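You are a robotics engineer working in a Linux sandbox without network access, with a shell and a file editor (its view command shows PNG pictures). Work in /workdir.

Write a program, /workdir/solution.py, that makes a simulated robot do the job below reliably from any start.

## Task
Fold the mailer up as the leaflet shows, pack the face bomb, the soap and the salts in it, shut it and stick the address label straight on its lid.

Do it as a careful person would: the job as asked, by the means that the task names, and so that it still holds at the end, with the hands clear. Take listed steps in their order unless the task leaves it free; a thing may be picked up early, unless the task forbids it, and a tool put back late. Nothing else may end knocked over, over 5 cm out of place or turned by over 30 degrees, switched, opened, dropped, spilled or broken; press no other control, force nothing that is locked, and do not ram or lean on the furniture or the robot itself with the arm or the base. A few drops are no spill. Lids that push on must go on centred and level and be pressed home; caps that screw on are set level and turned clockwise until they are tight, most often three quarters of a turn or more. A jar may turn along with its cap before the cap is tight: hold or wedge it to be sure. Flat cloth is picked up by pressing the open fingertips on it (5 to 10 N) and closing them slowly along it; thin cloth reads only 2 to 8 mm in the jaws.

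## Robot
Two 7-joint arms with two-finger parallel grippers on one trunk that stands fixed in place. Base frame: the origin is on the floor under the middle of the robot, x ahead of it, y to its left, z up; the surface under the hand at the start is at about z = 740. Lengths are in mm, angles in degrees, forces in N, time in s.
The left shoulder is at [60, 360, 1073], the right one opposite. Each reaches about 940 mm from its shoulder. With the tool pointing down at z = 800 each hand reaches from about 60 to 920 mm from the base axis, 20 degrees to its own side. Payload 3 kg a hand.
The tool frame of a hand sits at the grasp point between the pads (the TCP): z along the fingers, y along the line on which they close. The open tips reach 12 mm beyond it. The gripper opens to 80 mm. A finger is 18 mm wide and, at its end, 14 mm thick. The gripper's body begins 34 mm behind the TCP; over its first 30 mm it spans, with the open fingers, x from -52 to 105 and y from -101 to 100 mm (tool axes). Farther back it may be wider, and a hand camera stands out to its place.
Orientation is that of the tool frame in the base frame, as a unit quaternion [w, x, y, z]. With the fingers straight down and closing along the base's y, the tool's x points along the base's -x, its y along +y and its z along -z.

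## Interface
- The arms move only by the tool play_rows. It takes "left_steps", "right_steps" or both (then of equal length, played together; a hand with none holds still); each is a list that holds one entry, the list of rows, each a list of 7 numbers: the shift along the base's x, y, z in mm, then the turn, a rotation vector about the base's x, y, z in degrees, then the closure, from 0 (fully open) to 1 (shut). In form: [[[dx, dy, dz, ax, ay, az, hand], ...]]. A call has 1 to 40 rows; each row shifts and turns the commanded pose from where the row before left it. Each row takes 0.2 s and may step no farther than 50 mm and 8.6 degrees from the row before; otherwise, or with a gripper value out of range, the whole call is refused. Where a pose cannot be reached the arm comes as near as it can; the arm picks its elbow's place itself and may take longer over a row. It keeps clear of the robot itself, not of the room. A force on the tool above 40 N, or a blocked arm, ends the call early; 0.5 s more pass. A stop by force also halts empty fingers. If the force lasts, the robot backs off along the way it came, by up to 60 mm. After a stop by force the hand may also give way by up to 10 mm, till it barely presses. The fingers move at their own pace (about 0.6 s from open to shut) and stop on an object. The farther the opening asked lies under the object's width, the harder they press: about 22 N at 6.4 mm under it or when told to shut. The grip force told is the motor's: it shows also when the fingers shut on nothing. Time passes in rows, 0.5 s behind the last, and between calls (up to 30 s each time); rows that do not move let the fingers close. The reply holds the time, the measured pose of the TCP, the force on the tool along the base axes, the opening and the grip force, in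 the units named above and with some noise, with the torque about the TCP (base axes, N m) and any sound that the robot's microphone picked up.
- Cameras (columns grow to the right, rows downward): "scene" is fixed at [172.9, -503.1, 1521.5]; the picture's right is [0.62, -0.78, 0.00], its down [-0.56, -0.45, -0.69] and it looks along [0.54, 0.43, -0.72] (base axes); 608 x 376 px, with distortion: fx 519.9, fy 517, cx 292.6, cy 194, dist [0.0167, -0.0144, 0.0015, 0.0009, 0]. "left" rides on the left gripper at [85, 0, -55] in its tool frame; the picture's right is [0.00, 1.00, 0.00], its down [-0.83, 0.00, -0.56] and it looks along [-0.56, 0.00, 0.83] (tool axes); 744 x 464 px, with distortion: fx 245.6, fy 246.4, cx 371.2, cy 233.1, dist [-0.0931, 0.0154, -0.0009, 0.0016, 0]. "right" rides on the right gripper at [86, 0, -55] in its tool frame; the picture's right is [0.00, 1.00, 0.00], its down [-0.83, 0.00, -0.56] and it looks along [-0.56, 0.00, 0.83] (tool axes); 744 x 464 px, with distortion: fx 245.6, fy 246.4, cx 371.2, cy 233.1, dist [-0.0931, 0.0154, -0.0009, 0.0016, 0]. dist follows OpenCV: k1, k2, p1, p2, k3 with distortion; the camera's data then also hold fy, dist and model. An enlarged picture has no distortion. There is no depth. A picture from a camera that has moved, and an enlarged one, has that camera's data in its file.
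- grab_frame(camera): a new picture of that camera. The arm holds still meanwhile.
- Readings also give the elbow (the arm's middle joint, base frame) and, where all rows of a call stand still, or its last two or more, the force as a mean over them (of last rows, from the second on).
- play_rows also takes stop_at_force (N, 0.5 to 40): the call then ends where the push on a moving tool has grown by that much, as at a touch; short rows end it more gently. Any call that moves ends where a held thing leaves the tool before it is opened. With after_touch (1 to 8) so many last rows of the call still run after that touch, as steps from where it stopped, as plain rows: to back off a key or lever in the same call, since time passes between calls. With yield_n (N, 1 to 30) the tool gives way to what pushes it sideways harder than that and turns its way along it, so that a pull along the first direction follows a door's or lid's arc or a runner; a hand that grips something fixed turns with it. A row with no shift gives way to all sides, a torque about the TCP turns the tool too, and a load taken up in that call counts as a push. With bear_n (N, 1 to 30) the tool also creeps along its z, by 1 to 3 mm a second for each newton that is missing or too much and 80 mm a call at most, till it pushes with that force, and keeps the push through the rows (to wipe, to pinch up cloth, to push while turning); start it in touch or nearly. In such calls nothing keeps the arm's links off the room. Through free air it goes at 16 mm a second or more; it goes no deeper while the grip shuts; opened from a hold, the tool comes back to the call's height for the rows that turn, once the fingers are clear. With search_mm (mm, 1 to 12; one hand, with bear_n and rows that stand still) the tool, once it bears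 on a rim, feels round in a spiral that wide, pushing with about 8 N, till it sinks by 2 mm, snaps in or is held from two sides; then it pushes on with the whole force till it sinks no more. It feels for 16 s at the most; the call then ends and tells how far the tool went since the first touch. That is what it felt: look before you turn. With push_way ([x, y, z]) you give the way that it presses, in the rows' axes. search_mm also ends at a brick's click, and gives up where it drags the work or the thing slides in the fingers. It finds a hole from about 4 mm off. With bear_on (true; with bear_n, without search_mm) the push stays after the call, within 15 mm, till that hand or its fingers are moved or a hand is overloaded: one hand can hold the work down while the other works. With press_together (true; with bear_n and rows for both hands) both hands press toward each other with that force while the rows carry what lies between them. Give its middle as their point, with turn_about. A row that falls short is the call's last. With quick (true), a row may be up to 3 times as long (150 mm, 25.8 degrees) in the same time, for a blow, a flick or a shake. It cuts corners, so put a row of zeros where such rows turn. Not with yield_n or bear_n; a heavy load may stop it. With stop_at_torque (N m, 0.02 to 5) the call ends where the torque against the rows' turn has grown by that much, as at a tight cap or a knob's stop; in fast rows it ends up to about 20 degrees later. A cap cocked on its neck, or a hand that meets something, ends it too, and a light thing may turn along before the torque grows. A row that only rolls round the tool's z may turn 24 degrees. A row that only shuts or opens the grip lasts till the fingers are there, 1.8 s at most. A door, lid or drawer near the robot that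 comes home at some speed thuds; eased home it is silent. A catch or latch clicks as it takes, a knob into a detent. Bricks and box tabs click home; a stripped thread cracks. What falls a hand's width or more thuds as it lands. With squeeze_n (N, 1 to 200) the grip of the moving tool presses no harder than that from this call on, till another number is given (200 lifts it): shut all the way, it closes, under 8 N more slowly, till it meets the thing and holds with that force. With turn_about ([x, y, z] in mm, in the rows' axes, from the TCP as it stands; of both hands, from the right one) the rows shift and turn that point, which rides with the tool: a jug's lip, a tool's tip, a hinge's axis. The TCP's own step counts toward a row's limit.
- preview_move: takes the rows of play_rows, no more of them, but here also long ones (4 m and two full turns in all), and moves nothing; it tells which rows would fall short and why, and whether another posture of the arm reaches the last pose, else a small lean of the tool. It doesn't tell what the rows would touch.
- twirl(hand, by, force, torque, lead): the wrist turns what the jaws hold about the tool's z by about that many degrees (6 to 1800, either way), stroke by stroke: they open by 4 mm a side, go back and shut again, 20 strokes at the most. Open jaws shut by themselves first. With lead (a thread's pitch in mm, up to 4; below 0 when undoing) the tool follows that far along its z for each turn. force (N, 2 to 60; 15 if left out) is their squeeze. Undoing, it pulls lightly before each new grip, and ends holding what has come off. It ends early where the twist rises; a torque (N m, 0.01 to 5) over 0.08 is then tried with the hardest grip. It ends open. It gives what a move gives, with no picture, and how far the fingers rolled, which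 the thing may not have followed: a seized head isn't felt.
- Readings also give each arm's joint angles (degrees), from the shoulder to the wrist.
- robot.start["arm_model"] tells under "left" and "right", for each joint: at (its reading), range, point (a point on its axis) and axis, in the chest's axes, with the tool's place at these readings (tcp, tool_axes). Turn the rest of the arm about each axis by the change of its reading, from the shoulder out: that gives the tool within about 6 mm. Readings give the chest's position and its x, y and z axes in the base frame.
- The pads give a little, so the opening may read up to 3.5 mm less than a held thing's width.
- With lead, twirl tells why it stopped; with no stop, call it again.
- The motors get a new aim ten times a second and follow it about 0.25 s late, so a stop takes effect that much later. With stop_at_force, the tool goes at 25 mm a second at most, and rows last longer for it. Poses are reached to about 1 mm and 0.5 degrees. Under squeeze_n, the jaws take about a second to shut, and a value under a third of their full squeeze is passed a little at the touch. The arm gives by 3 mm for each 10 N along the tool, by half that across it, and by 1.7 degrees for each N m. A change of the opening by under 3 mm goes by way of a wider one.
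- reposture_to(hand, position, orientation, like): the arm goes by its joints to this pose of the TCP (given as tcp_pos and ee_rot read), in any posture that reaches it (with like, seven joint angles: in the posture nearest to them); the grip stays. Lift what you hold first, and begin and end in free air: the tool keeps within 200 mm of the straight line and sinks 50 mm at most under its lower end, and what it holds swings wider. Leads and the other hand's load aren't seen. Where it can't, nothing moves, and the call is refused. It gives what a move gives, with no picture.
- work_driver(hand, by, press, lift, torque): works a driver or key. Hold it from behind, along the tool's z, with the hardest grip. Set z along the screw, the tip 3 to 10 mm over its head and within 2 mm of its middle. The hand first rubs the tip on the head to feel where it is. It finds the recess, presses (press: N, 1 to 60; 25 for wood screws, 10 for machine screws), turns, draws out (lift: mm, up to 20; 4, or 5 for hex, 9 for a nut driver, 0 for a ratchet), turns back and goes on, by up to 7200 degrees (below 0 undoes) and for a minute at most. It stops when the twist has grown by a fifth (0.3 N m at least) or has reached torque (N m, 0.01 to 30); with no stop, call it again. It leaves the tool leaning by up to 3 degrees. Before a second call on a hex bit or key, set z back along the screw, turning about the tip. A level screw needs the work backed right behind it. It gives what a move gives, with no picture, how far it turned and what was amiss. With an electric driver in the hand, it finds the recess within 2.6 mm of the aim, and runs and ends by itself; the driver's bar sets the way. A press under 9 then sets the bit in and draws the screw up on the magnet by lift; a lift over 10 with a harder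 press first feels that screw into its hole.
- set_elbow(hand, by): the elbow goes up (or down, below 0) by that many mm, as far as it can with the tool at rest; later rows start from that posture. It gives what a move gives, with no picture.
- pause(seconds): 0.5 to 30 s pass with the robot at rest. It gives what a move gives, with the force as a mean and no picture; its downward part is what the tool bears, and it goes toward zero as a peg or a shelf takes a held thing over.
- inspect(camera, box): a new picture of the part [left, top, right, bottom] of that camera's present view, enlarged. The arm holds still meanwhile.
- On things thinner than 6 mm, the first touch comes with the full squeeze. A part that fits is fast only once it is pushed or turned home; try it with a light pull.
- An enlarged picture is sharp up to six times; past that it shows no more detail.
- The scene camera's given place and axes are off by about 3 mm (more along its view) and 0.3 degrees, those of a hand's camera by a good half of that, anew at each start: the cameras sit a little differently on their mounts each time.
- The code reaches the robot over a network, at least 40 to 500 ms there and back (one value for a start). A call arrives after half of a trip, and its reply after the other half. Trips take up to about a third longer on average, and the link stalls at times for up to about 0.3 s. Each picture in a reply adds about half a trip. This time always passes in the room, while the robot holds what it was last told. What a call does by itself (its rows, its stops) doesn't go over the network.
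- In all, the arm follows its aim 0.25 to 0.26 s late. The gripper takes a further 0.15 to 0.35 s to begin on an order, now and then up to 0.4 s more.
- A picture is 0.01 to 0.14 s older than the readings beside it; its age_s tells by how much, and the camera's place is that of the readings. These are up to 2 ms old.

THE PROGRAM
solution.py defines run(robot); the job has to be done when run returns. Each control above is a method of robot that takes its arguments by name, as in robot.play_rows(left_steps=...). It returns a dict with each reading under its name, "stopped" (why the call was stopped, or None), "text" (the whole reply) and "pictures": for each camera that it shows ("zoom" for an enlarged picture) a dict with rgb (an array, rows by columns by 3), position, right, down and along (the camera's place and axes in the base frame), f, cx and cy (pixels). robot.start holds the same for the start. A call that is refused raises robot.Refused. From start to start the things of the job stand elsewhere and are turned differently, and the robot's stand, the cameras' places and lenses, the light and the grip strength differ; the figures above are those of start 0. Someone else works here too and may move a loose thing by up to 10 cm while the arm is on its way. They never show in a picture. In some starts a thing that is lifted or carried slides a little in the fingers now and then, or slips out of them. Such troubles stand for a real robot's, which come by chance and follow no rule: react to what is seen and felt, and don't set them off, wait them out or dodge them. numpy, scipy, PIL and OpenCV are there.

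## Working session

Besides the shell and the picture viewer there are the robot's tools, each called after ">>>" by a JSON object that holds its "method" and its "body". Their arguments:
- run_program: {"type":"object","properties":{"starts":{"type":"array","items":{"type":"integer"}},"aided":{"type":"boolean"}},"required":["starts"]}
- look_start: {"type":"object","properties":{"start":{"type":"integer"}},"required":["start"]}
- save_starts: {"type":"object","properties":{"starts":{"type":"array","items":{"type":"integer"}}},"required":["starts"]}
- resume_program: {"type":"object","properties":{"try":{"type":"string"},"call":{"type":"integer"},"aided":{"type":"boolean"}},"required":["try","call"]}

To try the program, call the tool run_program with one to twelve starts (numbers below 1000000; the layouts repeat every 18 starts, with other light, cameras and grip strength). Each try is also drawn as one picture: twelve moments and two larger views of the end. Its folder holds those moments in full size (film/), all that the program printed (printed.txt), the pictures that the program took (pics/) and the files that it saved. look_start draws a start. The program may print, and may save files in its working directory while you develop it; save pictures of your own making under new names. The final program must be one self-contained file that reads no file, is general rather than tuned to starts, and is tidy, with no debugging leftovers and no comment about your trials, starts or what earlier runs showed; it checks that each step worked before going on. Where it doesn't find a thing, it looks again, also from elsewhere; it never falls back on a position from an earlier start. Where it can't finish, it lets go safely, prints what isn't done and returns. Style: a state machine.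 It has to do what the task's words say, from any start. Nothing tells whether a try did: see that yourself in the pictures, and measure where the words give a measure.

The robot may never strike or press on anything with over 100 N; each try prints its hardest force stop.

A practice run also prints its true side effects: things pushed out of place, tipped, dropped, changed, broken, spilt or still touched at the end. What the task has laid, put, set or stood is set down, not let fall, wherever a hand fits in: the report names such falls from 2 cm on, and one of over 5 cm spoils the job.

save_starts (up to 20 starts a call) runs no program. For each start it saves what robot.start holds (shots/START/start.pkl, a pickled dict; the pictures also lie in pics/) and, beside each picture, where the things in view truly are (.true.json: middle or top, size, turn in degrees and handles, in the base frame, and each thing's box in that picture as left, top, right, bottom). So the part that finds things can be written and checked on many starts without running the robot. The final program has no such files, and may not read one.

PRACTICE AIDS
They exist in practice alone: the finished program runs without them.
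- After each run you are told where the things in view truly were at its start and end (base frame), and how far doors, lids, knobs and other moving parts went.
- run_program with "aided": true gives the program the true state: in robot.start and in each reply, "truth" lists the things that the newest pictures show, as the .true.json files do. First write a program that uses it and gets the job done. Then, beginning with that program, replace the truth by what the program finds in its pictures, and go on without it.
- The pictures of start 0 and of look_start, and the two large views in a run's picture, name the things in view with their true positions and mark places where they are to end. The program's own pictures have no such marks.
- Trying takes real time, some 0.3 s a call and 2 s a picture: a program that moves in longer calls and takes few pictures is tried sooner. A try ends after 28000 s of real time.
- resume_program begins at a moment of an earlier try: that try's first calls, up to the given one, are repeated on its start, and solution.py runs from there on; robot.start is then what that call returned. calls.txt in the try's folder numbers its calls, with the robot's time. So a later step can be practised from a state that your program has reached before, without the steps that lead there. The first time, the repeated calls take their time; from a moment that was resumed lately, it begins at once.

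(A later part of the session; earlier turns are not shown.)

```bash
cd /workdir; ls; ls src; cat mk; wc -l src/s*.py; cat src/s1_geometry.py
```

```text
dev
ed.py
jl
last
lg
log
mk
mont.py
pics
runs
shots
solution.py
src
start0
d_spy.py
d_truth.py
dry.py
s1_geometry.py
s2_vision.py
s3_arms.py
s4_bench.py
s5_steps.py
s6_job.py
sv.py
t1.py
t2.py
t3.py
t4.py
t5.py
t6.py
t7.py
tl.py
tv.py
x.py
#!/usr/bin/env python3
"""mk [final] [extra.py] [@run:call] [=until]  -> solution.py"""
import sys,pickle,glob,os
os.chdir('/workdir/src'); out=''.join(open(f).read().rstrip('\n')+'\n\n\n' for f in sorted(glob.glob('s[0-9]*.py'))).rstrip('\n')+'\n'
if 'final' in sys.argv: out=''.join(l for l in out.splitlines(True) if '"DEV' not in l)
if 'final' not in sys.argv: out+=open('d_spy.py').read()
for a in sys.argv[1:]:
    if a[0]=='@':
        run,n=a[1:].split(':'); d=glob.glob('/workdir/runs/%03d_start%s'%(int(run.split('_')[0]),(run+'_*').split('_')[1]))[0]
        e=[e for e in pickle.load(open(d+'/S.pkl','rb'))['states'] if str(e['n'])==n or e['state']==n][0]
        out+='RESUME=%r\n'%e; print(os.path.basename(d),e['n'],e['state'])
    elif a=='truth': out+='TRUTH=True\n'
    elif a[0]=='=': out+='UNTIL=%r\n'%a[1:]
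    elif a.endswith('.py'): out+=open(a).read()
open('../solution.py','w').write(out); compile(out,'solution.py','exec')
  251 src/s1_geometry.py
  267 src/s2_vision.py
  145 src/s3_arms.py
  137 src/s4_bench.py
  521 src/s5_steps.py
   72 src/s6_job.py
   10 src/sv.py
 1403 total
"""Fold a mailer, pack three goods in it, shut it and stick the address label on its lid.

Lengths are in mm, angles in degrees, forces in N. Places on the mailer are given as (u, v, z):
from the middle of its base toward its right wall, toward its lid, and up from the table.
"""
import re
from collections import Counter, namedtuple
from copy import copy
from itertools import product

import cv2
import numpy as np
from scipy.optimize import least_squares
from scipy.spatial.transform import Rotation

L, R = "left", "right"
HANDS = (L, R)
OTHER = {L: R, R: L}
SIDE = {L: -1, R: 1}
TABLE = 740.0
SHOULDER = {L: (60.0, 360.0), R: (60.0, -360.0)}

# Points on the end of the fingers, in tool axes. The toe is on the camera's side.
TIP, TOE, HEEL = (0, 0, 12.2), (8.7, 0, 12.2), (-8.7, 0, 12.2)
FINGER = 14.0


class Trouble(Exception):
    """A step did not go as planned. back_to names an earlier step that has to be done again."""

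    def __init__(self, message, back_to=None):
        super().__init__(message)
        self.back_to = back_to


# ------------------------------------------------------------------------------ geometry

def vec(*values):
    return np.array(values, float)


def sin(angle):
    return np.sin(np.radians(angle))


def cos(angle):
    return np.cos(np.radians(angle))


def bearing(x, y):
    return np.degrees(np.arctan2(y, x))


def wrap(angle, period=360):
    return (angle + period / 2) % period - period / 2


def unit(vectors):
    return vectors / (np.linalg.norm(vectors, axis=-1, keepdims=True) + 1e-9)


def dot(a, b):
    return (a * b).sum(-1)


X, Y, Z = np.eye(3)


def rot(axis, angle=1.0):
    return cv2.Rodrigues(np.radians(angle) * np.asarray(axis, float))[0]


def turn_between(a, b):
    """The rotation vector, in degrees, from pose a to pose b."""
    return np.degrees(Rotation.from_matrix(b.axes @ a.axes.T).as_rotvec())


def rectangle(u0, u1, v0, v1):
    return [(u0, v0), (u1, v0), (u1, v1), (u0, v1)]


class Pose(namedtuple("Pose", "place axes width")):
    """Where a hand's TCP is, how the tool is turned and how far the jaws are open."""

    def by(self, shift):
        return self._replace(place=self.place + shift)

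    def up(self, height):
        return self.by(height * Z)

    def grip(self, width):
        return self._replace(width=width)

    def turned(self, about, axis, angle):
        turn = rot(axis, angle)
        return Pose(about + turn @ (self.place - about), turn @ self.axes, self.width)

    def point(self, local):
        return np.asarray(local) @ self.axes.T + self.place


class Frame:
    """Level axes on the table. With side -1, all that is given in them is mirrored in u."""

    def __init__(self, x, y, yaw, side=1):
        self.origin, self.yaw, self.side = vec(x, y, TABLE), yaw, side
        self.axes = rot(Z, yaw)

    def shift(self, u, v, z=0):
        return self.axes @ vec(self.side * u, v, z)

    def point(self, u, v, z=0):
        return self.origin + self.shift(u, v, z)

    def local(self, point):
        return (point - self.origin) @ self.axes

    def __call__(self, u, v, z, head=-90, pitch=0, roll=0, width=0, at=TIP):
        """The pose that brings the tool's point `at` to (u, v, z).

        head is the side that the camera is on, counted from +u. pitch leans the wrist toward
        the camera, roll toward the side 90 degrees anticlockwise from it.
        """
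        if self.side < 0:
            head, roll, at = 180 - head, -roll, vec(1, -1, 1) * at
        axes = rot(Z, self.yaw + head) @ rot(Y, pitch) @ rot(X, 180 - roll)
        return Pose(self.point(u, v, z) - axes @ vec(*at), axes, width)


ROOM = Frame(0, 0, 0)


def hand_parts(width):
    """The corners of the convex parts of a hand, in tool axes."""
    ring = [(55 * cos(a), 55 * sin(a), z) for a in range(0, 360, 45) for z in (-110, -270)]
    parts = [product((-22, 22), (-101, 101), (-34, -100)), product((-52, -30), (-17, 17), (-45, -80)),
             product((80, 112), (-13, 13), (-52, -82)), ring]
    finger = ((0, 12.2), (FINGER, 12.2), (26, -34), (0, -34))
    parts += [[(x, side * (width / 2 + y), z) for x in (-9, 9) for y, z in finger] for side in (-1, 1)]
    return [vec(*part) for part in parts]


# ------------------------------------------------------------------------------ the mailer

# A panel hangs on its parent by a crease that lies `at` along `out` in the flat blank.
Panel = namedtuple("Panel", "parent out at outline")
CARD = 3.0
LID_HINGE, LID_LENGTH, LID_TOP = vec(54, 59.5), 104.5, 60.0


def cut_blank():
    """The mailer's panels, each with its outline in the flat blank, anticlockwise."""
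    def mirrored(outline, su, sv=1):
        return [(su * u, sv * v) for u, v in outline][::su * sv]

    flap = [(82.5, 216.5), (82.5, 248), (77, 262), (62.5, 268)]
    ear = [(95, 57), (141, 57), (145, 61), (144.5, 94), (119, 108), (95, 110)]
    wing = [(87, 115), (95, 116), (103, 119), (111, 125), (120, 134), (129, 147), (136, 159),
            (136, 193), (87, 210)]
    inner = [(163, -51.5), (219, -48.3), (219, 48.3), (163, 51.5)]
    panels = {"base": Panel(None, None, 0, rectangle(-98.2, 98.2, -54, 54)),
              "front wall": Panel("base", -Y, 54, rectangle(-95, 95, -112, -54)),
              "back wall": Panel("base", Y, 54, rectangle(-95, 95, 54, 112)),
              "lid": Panel("back wall", Y, 112, rectangle(-87, 87, 112, 216.5)),
              "flap": Panel("lid", Y, 216.5, flap + mirrored(flap, -1))}
    for name, side in SIDE.items():
        for part, parent, at, outline in (
                ("front ear", "front wall", 95, mirrored(ear, 1, -1)),
                ("back ear", "back wall", 95, ear),
                ("wing", "lid", 87, wing),
                ("outer wall", "base", 98.2, rectangle(98.2, 156.2, -55.5, 55.5)),
                ("wall top", name + " outer wall", 156.2, rectangle(156.2, 163, -51.5, 51.5)),
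                ("inner wall", name + " wall top", 163, inner)):
            panels[f"{name} {part}"] = Panel(parent, side * X, at, mirrored(outline, side))
    return panels


PANELS = cut_blank()
NAMES = list(PANELS)
SPOT = ("x", "y", "yaw")


def borders(outline):
    """The outward normals of a convex outline's sides, and their distances from the origin."""
    corners = vec(*outline)
    normals = unit((np.roll(corners, -1, 0) - corners) @ [[0, -1], [1, 0]])
    return normals, dot(normals, corners)


BORDERS = [borders(panel.outline) for panel in PANELS.values()]


def outside(border, points):
    """How far points lie outside a convex outline; below 0 within it."""
    return (points[..., :2] @ border[0].T - border[1]).max(-1)


def sample_rims(step=4.0):
    """Points along all cut edges and creases: panel, place, outward normal, whether it is cut."""
    rows = []
    for index, panel in enumerate(PANELS.values()):
        corners = vec(*panel.outline)
        for a, b, normal in zip(corners, np.roll(corners, -1, 0), BORDERS[index][0]):
            count = int(np.linalg.norm(b - a) / step)
            for place in (a + (b - a) * (k + 0.5) / count for k in range(count)):
                joins = [i for i, border in enumerate(BORDERS) if outside(border, place + normal / 2) < 0]
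                if not joins or joins[0] < index:
                    rows.append((index, (*place, 0), (*normal, 0), not joins))
    return [np.array(column) for column in zip(*rows)]


RIM_PANEL, RIM_PLACE, RIM_NORMAL, RIM_CUT = sample_rims()


class Mailer(dict):
    """The mailer's place (x, y, yaw) and the angle of each crease, by its panel's name.

    "rock" is how far the base has risen about its back edge, outweighed by a half-raised lid.
    """

    def __missing__(self, name):
        return 0.0

    def changed(self, values):
        return Mailer({**self, **dict(values)})

    def spot(self):
        return vec(*(self[key] for key in SPOT))

    def frame(self, hand=R):
        """Its axes, mirrored for the left hand, so that +u is on that hand's side."""
        return Frame(*self.spot(), SIDE[hand])

    def panels(self):
        """For each panel, the turn and the shift that take it from the flat blank into the room."""
        frame = self.frame()
        rocked = frame.axes @ rot(X, -self["rock"])
        placed = {"base": (rocked, frame.point(0, 54, CARD / 2) - rocked @ Y * 54)}
        for name in NAMES[1:]:
            parent, out, at, _ = PANELS[name]
            turn, shift = placed[parent]
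            folded = turn @ rot((out[1], -out[0], 0), self[name] + (name == "back wall") * self["rock"])
            placed[name] = folded, shift + (turn - folded) @ out * at
        return [np.array(column) for column in zip(*placed.values())]

    def point(self, name, u, v):
        """Where a panel's point (u, v) of the flat blank is now, in the mailer's axes."""
        turn, shift = (column[NAMES.index(name)] for column in self.panels())
        return self.frame().local(turn @ vec(u, v, 0) + shift)
```

```bash
cd /workdir; cat src/s2_vision.py
```

```text
# ------------------------------------------------------------------------------ seeing

class View:
    """A picture with its camera. mount corrects the camera: a shift and a turn in its own axes."""

    def __init__(self, picture, mount, hands=()):
        self.picture, self.mount = picture, mount
        self.focus = vec(picture["f"], picture.get("fy", picture["f"]))
        self.middle = vec(picture["cx"], picture["cy"])
        self.lens = vec(*picture.get("dist", np.zeros(5)))
        rgb = cv2.GaussianBlur(np.float32(picture["rgb"]), (0, 0), 0.7)
        dull = rgb[(rgb.min(2) > 0.75 * rgb.max(2)) & (rgb.min(2) > 50)]
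        cast = np.median(dull / dull.mean(1, keepdims=True), 0) if len(dull) else np.ones(3)
        self.rgb = rgb / np.float32(cast)
        red, green, blue = self.rgb.transpose(2, 0, 1)
        self.light = self.rgb.mean(2)
        self.pink = red - green + np.minimum(blue - green, 2 * (red - blue)) / 2
        self.hidden = np.zeros_like(self.light)
        for pose in hands:
            for part in hand_parts(pose.width):
                self.hide(pose.point(part))

    def tint(self, hue, saturation):
        """From 0 to 1, how far each pixel has a colour."""
        hsv = cv2.cvtColor(self.rgb, cv2.COLOR_RGB2HSV)
        fits = (np.abs(wrap(hsv[..., 0] - hue)) < 24) & (hsv[..., 2] > 35)
        return np.clip(2.5 * hsv[..., 1] / saturation - 0.75, 0, 1) * fits

    def darker(self, share):
        """From 0 to 1, how far each pixel has less than this share of the table's light."""
        return np.clip(0.5 + 4 * (share - self.light / np.percentile(self.light, 88)), 0, 1)

    def camera(self):
        """The camera's place, and its axes as columns."""
        axes = vec(*(self.picture[key] for key in ("right", "down", "along"))).T
        return self.picture["position"] + axes @ self.mount[:3], axes @ rot(self.mount[3:])

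    def onto(self, origin, axes):
        """The view as it would be if the plane with this origin and these axes were the table."""
        view = copy(self)
        view.picture = {key: self.picture[key] @ axes for key in ("right", "down", "along")}
        view.picture["position"] = (self.picture["position"] - origin) @ axes + TABLE * Z
        return view

    def project(self, points):
        """Pixels of points; far outside the picture for those that are out of sight."""
        eye, axes = self.camera()
        local = (points - eye) @ axes
        x, y = np.moveaxis(local[..., :2] / np.maximum(local[..., 2:], 1), -1, 0)
        k1, k2, p1, p2, k3 = self.lens
        r2 = np.minimum(x * x + y * y, 6)
        radial = 1 + r2 * (k1 + r2 * (k2 + r2 * k3)) + (r2 < 6) * 2 * (p1 * y + p2 * x)
        return np.stack([x * radial + p2 * r2, y * radial + p1 * r2], -1) * self.focus + self.middle

    def hide(self, corners):
        """Mark what a convex body covers as not to be trusted."""
        eye, axes = self.camera()
        share = np.linspace(0, 1, 5)[:, None, None, None]
        points = (corners * share + corners[:, None] * (1 - share)).reshape(-1, 3)
        points = points[unit(points - eye) @ axes[:, 2] > 0.3]
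        if len(points) and np.linalg.norm(corners.mean(0) - eye) > 40:
            hull = cv2.convexHull(np.int32(self.project(points)))
            cv2.fillConvexPoly(self.hidden, hull, 1)
            cv2.polylines(self.hidden, [hull], True, 1, 7)

    @staticmethod
    def sample(image, pixels, beyond=0):
        return cv2.remap(image, np.float32(pixels), None, cv2.INTER_LINEAR, borderValue=beyond)


# How a thing looks from above at some height, within a window (half its width and length). Each
# patch is an outline and how much of the colour it has. After `period` it looks the same again.
Looks = namedtuple("Looks", "colour height window period patches")


def disc(radius):
    return [(radius * cos(a), radius * sin(a)) for a in range(0, 360, 10)]


def coloured(hue, saturation):
    return lambda view: view.tint(hue, saturation)


def slate(view):
    return np.maximum(view.tint(216, 0.15) * view.darker(0.65), view.darker(0.3))


LABEL_OUTLINE, FEEDER_OUTLINE = rectangle(-30, 30, -40, 40), rectangle(-60, 60, -17, 101)
TRAY_OUTLINE = rectangle(-130, 130, -58, 58)
BLANK = Looks(coloured(336, 0.23), CARD, (245, 290), 360, [(panel.outline, 1) for panel in PANELS.values()])
FEEDER = Looks(slate, 75, (80, 120), 360, [(FEEDER_OUTLINE, 1), (LABEL_OUTLINE, 0)])
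LABEL = Looks(BLANK.colour, LID_TOP, (42, 48), 180, [(rectangle(-50, 50, -50, 50), 1), (LABEL_OUTLINE, 0)])
GOODS = {"face bomb": Looks(coloured(46, 0.5), 10, (34, 34), 1, [(disc(23), 1)]),
         "soap": Looks(coloured(260, 0.27), 22, (32, 32), 1, [(disc(22), 1), (disc(16), 0.4)]),
         "salts": Looks(coloured(142, 0.25), 25, (30, 40), 180, [(rectangle(-20, 20, -30, 30), 1)])}


def locate(view, looks, near, reach, step, yaws):
    """The best match of a thing within `reach` of a place: its score, 1 at most, and its frame."""
    half = int((reach + np.hypot(*looks.window)) / step)
    ticks = np.arange(-half, half + 1) * step
    points = np.stack(np.meshgrid(ticks + near[0], ticks + near[1], TABLE + looks.height), -1)[:, :, 0]
    plan = view.sample(np.float32(looks.colour(view) * (1 - view.hidden)), view.project(points))

    corner = np.int32(vec(*looks.window) / step)
    model = np.zeros(8 * corner[::-1] + 4, np.float32)
    for outline, value in looks.patches:
        cv2.fillPoly(model, [np.int32((vec(*outline) / step + corner) * 4 + 2)], value)
    model = cv2.resize(model, None, fx=0.25, fy=0.25, interpolation=cv2.INTER_AREA)

    def match(yaw):
        turned = cv2.warpAffine(plan, cv2.getRotationMatrix2D((half, half), float(yaw), 1), plan.shape)
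        misfit, _, spot, _ = cv2.minMaxLoc(cv2.matchTemplate(turned, model, cv2.TM_SQDIFF))
        x, y, _ = Frame(*near[:2], yaw).point(*(spot + corner - half) * step)
        return 1 - misfit / (model ** 2).sum(), Frame(x, y, yaw)

    return max(map(match, yaws), key=lambda found: found[0])


def find(views, looks):
    """Roughly where a thing lies in the robot's reach, or None."""
    step, yaws = max(looks.window) ** 0.5 / 3, np.arange(0, looks.period, 6)
    score, frame = max((locate(view, looks, (620, 0), 600, step, yaws) for view in views),
                       key=lambda found: found[0])
    return frame if score > 0.25 else None


def pinpoint(view, looks, rough, turn=14):
    """Exactly where a thing lies that is seen from straight above, or None."""
    turns = np.arange(-turn, turn + 1) if looks.period > 1 else vec(0)
    score, frame = locate(view, looks, rough.origin, 20, 0.6, rough.yaw + turns)
    return frame if score > 0.25 else None


def rim_points(mailer):
    """All rim points in the room, with their outward normals and those of their panels."""
    turns, shifts = (column[RIM_PANEL] for column in mailer.panels())
    return dot(turns, RIM_PLACE[:, None]) + shifts, dot(turns, RIM_NORMAL[:, None]), turns[:, :, 2]


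def first_hit(mailer, eye, rays, margin):
    """How far each ray from the eye runs before it meets each panel; panels by rays."""
    lengths = []
    for turn, shift, border in zip(*mailer.panels(), BORDERS):
        start, way = (eye - shift) @ turn, rays @ turn
        length = -start[2] / (way[:, 2] + 1e-9)
        meets = (length > 0) & (outside(border, start + way * length[:, None]) < margin)
        lengths.append(np.where(meets, length, np.inf))
    return np.array(lengths)


Edges = namedtuple("Edges", "rim offset pixel across found")


def find_edges(view, mailer, reach):
    """Look for the rims that should show, up to `reach` pixels from where the model has them.

    A rim shows as a step in pinkness where it stands against the room. Against another panel,
    a cut edge shows as a thin line that is not pink.
    """
    eye, _ = view.camera()
    points, outward, face = rim_points(mailer)
    rays, distance = unit(points - eye), np.linalg.norm(points - eye, axis=1)
    aside = unit(np.cross(np.cross(face, outward), rays))
    clear = [np.isinf(first_hit(mailer, eye, unit(points + way * aside - eye), 1.5).min(0)) for way in (6, -6)]
    aside[clear[1]] *= -1
    hits = first_hit(mailer, eye, rays, 2.0)
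    hits[RIM_PANEL, np.arange(len(rays))] = np.inf
    facing = RIM_CUT & (dot(outward, rays) < -0.8 * np.abs(dot(face, rays)))
    step, line = clear[0] != clear[1], ~clear[0] & ~clear[1] & facing & (points[:, 2] > TABLE + 8)
    shows = (hits.min(0) > distance - 3) & (line | step)
    near_face = -np.sign(dot(face, rays))[:, None] * face
    offset = np.where(RIM_CUT[:, None], np.where(facing[:, None], -aside, near_face), aside) * step[:, None] * CARD / 2
    pixel = view.project(points + offset)
    along = unit(view.project(points + offset + np.cross(face, outward)) - pixel)
    across = along @ [[0, -1], [1, 0]]
    across *= np.sign(dot(across, view.project(points + offset + aside) - pixel))[:, None]
    rim = np.flatnonzero(shows & (view.sample(view.hidden, pixel[None], 1)[0] < 0.5))
    offset, pixel, along, across, step = (a[rim] for a in (offset, pixel, along, across, step))
    if not len(rim):
        return Edges(rim, offset, pixel, across, step)

    wide, rows = 7, np.arange(len(rim))
    shifts = np.arange(-2 * reach - wide, 2 * reach + wide + 1) / 2
    grid = pixel[:, None] + across[:, None] * shifts[:, None]
    pink = np.mean([view.sample(view.pink, grid + k * along[:, None]) for k in (-1.5, 0, 1.5)], 0)

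    def beside(k, profile=pink):
        return profile[:, wide + k:len(shifts) - wide + k]

    response = np.where(step[:, None], beside(-3) - beside(3),
                        np.minimum(beside(-wide), beside(wide)) - (beside(-1) + beside(1)) / 2)
    best = response.argmax(1)
    inner = beside(-wide)[rows, best]
    found = ((inner > 0.16 * beside(-wide, view.sample(view.light, grid))[rows, best] + 2)
             & (response[rows, best] > np.where(step, 0.4, 0.3) * inner)
             & (best > 0) & (best < 4 * reach))
    return Edges(rim, offset, pixel + across * shifts[wide + best][:, None], across, found)


def agreement(views, mailer, reach=3):
    """How much of the pictures' edges the model explains, less half of the rim points it misses."""
    edges = [find_edges(view, mailer, reach) for view in views]
    return sum(len(np.unique(e.pixel[e.found] // 3 @ (1, 1000))) - 0.5 * (~e.found).sum() for e in edges)


def share_found(views, mailer, names=NAMES):
    """The share of these panels' rims that shows where the model has it."""
    edges = [find_edges(view, mailer, 3) for view in views]
    panels = [NAMES.index(name) for name in names]
    found = np.concatenate([e.found[np.isin(RIM_PANEL[e.rim], panels)] for e in edges])
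    return found.sum() / (len(found) + 2)


def refine(views, mailer, free, mounts=(), reaches=(10, 5, 3)):
    """Fit the named values of the mailer, and the given camera mounts in place, to the views."""
    mount_spread = np.tile((2, 2, 3, 0.2, 0.2, 0.2), len(mounts))
    first = vec(*(mailer[name] for name in free))

    def misfit(values):
        for mount, new in zip(mounts, values[len(free):].reshape(-1, 6)):
            mount[:] = new
        points = rim_points(mailer.changed(zip(free, values)))[0]
        gaps = [dot(view.project(points[e.rim] + e.offset) - e.pixel, e.across)[e.found]
                for view, e in zip(views, edges)]
        return np.concatenate(gaps + [(values[:len(free)] - first) / 10, values[len(free):] / mount_spread])

    values = np.concatenate([first, *mounts])
    for reach in reaches:
        edges = [find_edges(view, mailer, reach) for view in views]
        values = least_squares(misfit, values, loss="cauchy", f_scale=reach / 4, max_nfev=12).x
        misfit(values)
        mailer = mailer.changed(zip(free, values))
    return mailer


def shadow(view, mailer):
    """The mailer's looks from one camera: its panels as they cover the table."""
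    eye, frame, patches = view.camera()[0], mailer.frame(), []
    for turn, shift, panel in zip(*mailer.panels(), PANELS.values()):
        rays = vec(*panel.outline) @ turn[:, :2].T + shift - eye
        points = eye + rays * (TABLE + 30 - eye[2]) / np.minimum(rays[:, 2:], -20)
        patches.append((frame.local(points)[:, :2], 1))
    return BLANK._replace(height=30, patches=patches)


def recognise(views, mailer, names):
    """The mailer as the views show it, with the named creases looked for at any angle."""
    def search(guess):
        def merit(angle):
            doubt = min(abs(angle - mailer[name]) / 4, 6)
            return agreement(views, guess.changed({name: angle}), 4) - doubt

        guess = refine(views, guess, SPOT)
        for span in (120, 12):
            for name in names:
                angles = guess[name] + np.arange(-span, span + 1, 3)
                guess[name] = max(angles[(angles > -50) & (angles < (94 if name == "lid" else 125))], key=merit, default=mailer[name])
            guess = refine(views, guess, [*SPOT, *names], reaches=(7, 3))
        return guess

    guesses = [search(mailer)]
    if share_found(views, guesses[0]) < 0.6:
        for view in views:
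            _, frame = locate(view, shadow(view, mailer), mailer.spot(), 130, 4, mailer["yaw"] + np.arange(-42, 43, 3))
            guesses.append(search(mailer.changed(zip(SPOT, (*frame.origin[:2], frame.yaw)))))
    return max(guesses, key=lambda guess: agreement(views, guess))
```

```bash
cd /workdir; cat src/s3_arms.py src/s4_bench.py
```

```text
# ------------------------------------------------------------------------------ moving

STIFFNESS = vec(4, 4, 2.6)
ELBOW_OUT = [-75, 64, 103, 143, -66, 60, 10]


class Arms:
    """Moves the hands along ways, and keeps their commanded poses and the latest readings.

    A way is a list of poses. A number in it sets the speed, in mm/s, from there on.
    """

    def __init__(self, robot):
        self.robot, self.reading, self.clicks = robot, robot.start, 0
        self.aim = {hand: self.pose(hand) for hand in HANDS}
        self.mounts = {camera: np.zeros(6) for camera in (L, R, "scene")}

    def pose(self, hand):
        w, x, y, z = self.reading[f"{hand}_ee_rot"]
        return Pose(vec(*self.reading[f"{hand}_tcp_pos"]), Rotation.from_quat([x, y, z, w]).as_matrix(),
                    self.reading[f"{hand}_width"])

    def force(self, hand):
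        return vec(*self.reading.get(f"{hand}_mean force", self.reading[f"{hand}_force"]))

    def lag(self, hand):
        """How far the hand has fallen short of its commanded place."""
        return self.aim[hand].place - self.pose(hand).place

    def view(self, camera):
        picture = self.robot.grab_frame(camera=camera)["pictures"][camera]
        return View(picture, self.mounts[camera], [self.pose(hand) for hand in HANDS])

    def note(self, reply):
        self.reading = reply
        self.clicks += "".join(re.findall("heard:.*", reply["text"])).count("click")
        return reply

    def pause(self, seconds):
        self.note(self.robot.pause(seconds=seconds))

    def adopt(self, hand):
        """The robot has made the measured pose the commanded one."""
        self.aim[hand] = self.pose(hand).grip(self.aim[hand].width)

    def rows(self, hand, way, speed, spin):
        """The pose at the end of each row of a way."""
        last, poses = self.aim[hand], []
        for goal in way:
            if not isinstance(goal, Pose):
                speed = goal
                continue
            shift, turn = goal.place - last.place, turn_between(last, goal)
            count = max(1, int(np.ceil(max(np.linalg.norm(shift) / speed, np.linalg.norm(turn) / spin) / 0.2)))
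            poses += [Pose(last.place + shift * share, rot(turn, share) @ last.axes, goal.width)
                      for share in np.arange(1, count + 1) / count]
            last = goal
        return poses

    def steps(self, poses):
        """The robot's arguments for rows that end at these poses."""
        def step(a, b):
            return vec(*(b.place - a.place), *turn_between(a, b), np.clip(1 - b.width / 80, 0, 1)).tolist()

        return {f"{hand}_steps": [list(map(step, [self.aim[hand], *way], way))] for hand, way in poses.items()}

    def move(self, hand, *way, **options):
        return self.move_both({hand: way}, **options)

    def move_both(self, ways, speed=240, spin=42, rest=0, patience=2.0, exact=True, **options):
        """Follow the ways together, then stand for `rest` rows. False if it ended early.

        After a jolt both hands take up their poses again and go on, as long as patience lasts.
        """
        rows = {hand: self.rows(hand, way, speed, spin) for hand, way in ways.items()}
        count, done = max(map(len, rows.values())) + rest, 0
        rows = {hand: way + way[-1:] * (count - len(way)) for hand, way in rows.items()}
        while done < count:
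            part = {hand: way[done:done + 40] for hand, way in rows.items()}
            reply = self.note(self.robot.play_rows(**self.steps(part), **options))
            self.aim.update({hand: way[-1] for hand, way in part.items()})
            if reply["stopped"]:
                still = {hand: [self.aim[hand]] for hand in HANDS if hand not in ways}
                for hand in HANDS:
                    self.adopt(hand)
                if "as was asked" in reply["stopped"]:
                    return False
                row = re.search(r"row (\d+)", reply["stopped"])
                patience -= 0.25 if "held thing" in reply["stopped"] else 1.5
                if not row or patience < 0:
                    raise Trouble(reply["stopped"])
                done = max(0, done + int(row[1]) - 3)
                if still:
                    self.move_both(still, speed=12, rest=1, patience=patience)
                self.move_both({hand: [rows[hand][done]] for hand in rows}, speed=30, patience=patience)
                continue
            short = [hand for hand in ways if f"{hand} hand out of reach" in reply["text"]]
            for hand in short:
                self.adopt(hand)
            if short and exact:
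                raise Trouble(f"the {short[0]} hand cannot reach")
            if short:
                return False
            done += 40
        return True

    def can_reach(self, ways):
        return "fall short" not in self.robot.preview_move(**self.steps(ways))["text"]

    def press(self, hand, pose, force, brace=0):
        """Bear down at a pose, and lean sideways with `brace` against what the other hand will do."""
        self.move(hand, pose.up(4), 10, pose.up(-5), rest=2)
        for braced in (0, 1, 1, 1):
            excess = self.force(hand) - force * Z - braced * brace
            if braced and np.abs(excess).max() < 1.5:
                break
            self.move(hand, 8, self.aim[hand].by(excess / STIFFNESS), rest=2)

    def ease(self, hand, *way):
        """Take the load off a hand slowly, then go on."""
        slack = self.aim[hand].by(self.force(hand) / STIFFNESS)
        self.move(hand, 12, slack, slack.up(4), 240, *way)

    def back_off(self, hand):
        """Get a hand clear of whatever it is at: back along its fingers, then up."""
        self.adopt(hand)
        pose = self.aim[hand]
        if pose.place[2] < TABLE + 220:
            back = pose.by(-45 * pose.axes[:, 2])
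            self.move(hand, 15, pose.by(self.force(hand) / STIFFNESS), 60, back,
                      150, back.up(TABLE + 240 - back.place[2]), patience=5, exact=False)

    def park(self, poses):
        """Take hands to poses beside the mailer, elbows out, so that the wrists stay well bent."""
        self.move_both({hand: [pose] for hand, pose in poses.items()}, exact=False)
        for hand, pose in poses.items():
            drift = np.abs(vec(*self.reading[f"{hand}_joint angles"]) - ELBOW_OUT)[[1, 4, 5]]
            if drift.max() > 9 or not np.allclose(self.aim[hand].place, pose.place):
                x, y, z, w = Rotation.from_matrix(pose.axes).as_quat().tolist()
                reply = self.note(self.robot.reposture_to(hand=hand, position=pose.place.tolist(),
                                                          orientation=[w, x, y, z], like=ELBOW_OUT))
                self.aim[hand] = pose
                if reply["stopped"]:
                    self.adopt(hand)
                    raise Trouble(reply["stopped"])
# ------------------------------------------------------------------------------ the workbench

BLANK_MIDDLE = (0, 45)
# Where the right hand comes lower than the feeder's top while it folds the ears.
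EAR_ROOM = vec((240, -130, 0), (262, -80, 0), (280, -35, 0), (295, 10, 0), (295, 55, 0), (260, 90, 0),
               (230, 130, 0))


class Bench:
    """What is known of the things on the table, and which hand holds the mailer."""

    def __init__(self, robot):
        self.arms = Arms(robot)
        self.mailer = self.feeder = self.tray = None
        self.goods = {}
        self.hold, self.way_out = None, []

    def free_hands(self):
        return [hand for hand in HANDS if not self.hold or self.hold[0] != hand]

    def scan(self, wanted):
        """Look over the table, from ever more places, until all wanted things are found."""
        views = []
        for stage in (((600, 360), (600, 160)), ((480, 260),), ((720, 260),), ((520, 480),)):
            for x, y in stage:
                self.arms.move_both({hand: [ROOM(x, -SIDE[hand] * y, 300, 180, -15)] for hand in HANDS})
                views += map(self.arms.view, HANDS)
            found = {name: find(views, looks) for name, looks in wanted.items()}
            if all(found.values()):
                return found, views
        raise Trouble("cannot find the " + ", ".join(name for name in found if not found[name]))

    def look_down(self, hand, looks, rough, head=180, height=130):
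        """Find a thing exactly, with the camera as nearly above it as the arm reaches."""
        shoulder = vec(*SHOULDER[hand])
        out = rough.origin[:2] - shoulder - 70 * vec(cos(head), sin(head))
        x, y = shoulder + unit(out) * min(np.linalg.norm(out), 740)
        self.arms.move(hand, ROOM(x, y, looks.height + height, head, width=80))
        return pinpoint(self.arms.view(hand), looks, rough)

    def look(self, *names):
        """Look at the mailer with the free hands, and measure its place and the named creases."""
        self.arms.park({hand: self.mailer.frame(hand)(150, -70, 230, -32, 12, width=80)
                        for hand in self.free_hands()})
        self.measure([self.arms.view(hand) for hand in HANDS], names)

    def measure(self, views, names=()):
        self.mailer = recognise(views, self.mailer, names)
        self.mailer["back wall"] += self.mailer.pop("rock", 0)

    def expect(self, angles, *others):
        """Note the angles that some creases should have by now, and see how they and others stand."""
        self.mailer.update(angles)
        self.look(*angles, *others)

    def crowding(self, more=np.zeros((0, 3))):
        """A function of a spot (x, y, yaw): how much too near the mailer's points come to other things."""
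        points = self.mailer.frame().local(rim_points(self.mailer)[0][RIM_CUT][::3])
        things = ((self.tray, borders(TRAY_OUTLINE), points[points[:, 2] < 30]),
                  (self.feeder, borders(FEEDER_OUTLINE), np.vstack([points[points[:, 2] < 80], more])))

        def at(spot):
            frame = Frame(*spot)
            gaps = [outside(border, thing.local(low @ frame.axes.T + frame.origin)) for thing, border, low in things]
            return np.maximum(18 - np.concatenate(gaps), 0)

        return at

    def better_spot(self, *room):
        """A spot in front of the robot with room to work; None if the present one will do."""
        crowding, here = self.crowding(*room), self.mailer.spot()

        def drawbacks(spot):
            x, y, yaw = spot
            near_tray = max(235 - outside(borders(TRAY_OUTLINE), self.tray.local(vec(x, y, 0))), 0)
            return np.append(crowding(spot) / 3, [(x - 545) / 10, y / 35, (yaw + 92 - 0.06 * y) / 3, near_tray / 15])

        best = min((least_squares(drawbacks, (545, y, -93)) for y in (-100, 0, 100)), key=lambda fit: fit.cost).x
        best[2] = here[2] + wrap(best[2] - here[2])
        if np.any(np.abs(best - here) > (12, 20, 4)) or crowding(here).max() > crowding(best).max() + 7:
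            return best
        return None

    def route(self, goal):
        """Spots that lead the mailer to a goal, clear of the tray and the feeder."""
        crowding, here = self.crowding(), self.mailer.spot()
        yaws = np.linspace(here[2], goal[2], int(abs(goal[2] - here[2]) / 7) + 4)
        to_middle = vec(*(Frame(0, 0, yaw).shift(*BLANK_MIDDLE)[:2] for yaw in yaws))
        ends = here[:2] + to_middle[0], goal[:2] + to_middle[-1]

        def spots(middles):
            return np.c_[np.vstack([ends[0], middles.reshape(-1, 2), ends[1]]) - to_middle, yaws]

        def drawbacks(middles):
            way = spots(middles)
            return np.append(np.diff(way[:, :2] + to_middle, axis=0) / 3,
                             [np.linalg.norm(crowding(spot), 4) for spot in way])

        return spots(least_squares(drawbacks, np.linspace(*ends, len(yaws))[1:-1].ravel(), max_nfev=12).x)

    def pinch(self, hand, wall, *room):
        """Hold the mailer by its front wall or by the side wall next to this hand."""
        if self.hold == (hand, wall):
            return
        if self.hold:
            self.let_go()
            self.look()
        frame = self.mailer.frame(hand)
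        if wall == "front":
            grasp = frame(62, self.mailer.point("front wall", 0, -99)[1], 36, 2, 26, -4, 34)
            way = [frame(190, -70, 130, -20, 20, width=34), frame(65, -72, 100, 0, 26, -4, 34), grasp.up(40)]
        else:
            grasp = frame(95, -30, 38, -90, 25, width=44)
            way = [frame(190, -25, 120, -70, 20, width=44), grasp.up(45)]
        self.arms.move(hand, *way, 100, grasp, grasp.grip(0), 10, grasp.grip(0).up(-2), rest=2, squeeze_n=200)
        self.hold, self.way_out = (hand, wall), [grasp, *way[::-1]]
        if not 1.5 < self.arms.pose(hand).width < (6 if wall == "front" else 13):
            raise Trouble(f"the {hand} hand has not got hold of the mailer")
        goal = self.better_spot(*room)
        if goal is not None:
            way = [moved(grasp.grip(0), frame, Frame(*spot)) for spot in self.route(goal)]
            self.arms.move(hand, 40, *(pose.up(2) for pose in way), 10, way[-1].up(-2), spin=15, rest=2)
            self.way_out = [moved(pose, frame, Frame(*goal)) for pose in self.way_out]
            self.mailer.update(zip(SPOT, goal))
        self.look()

    def let_go(self):
        """End the hold on the mailer."""
        if self.hold:
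            hand, (grasp, above, *away) = self.hold[0], self.way_out
            self.hold = None
            self.arms.move(hand, 10, grasp.grip(0), grasp, 100, above, 240, *away)


def moved(pose, old, new):
    """A pose that goes along when one frame is moved onto another."""
    return pose.turned(old.origin, Z, new.yaw - old.yaw).by(new.origin - old.origin)
```

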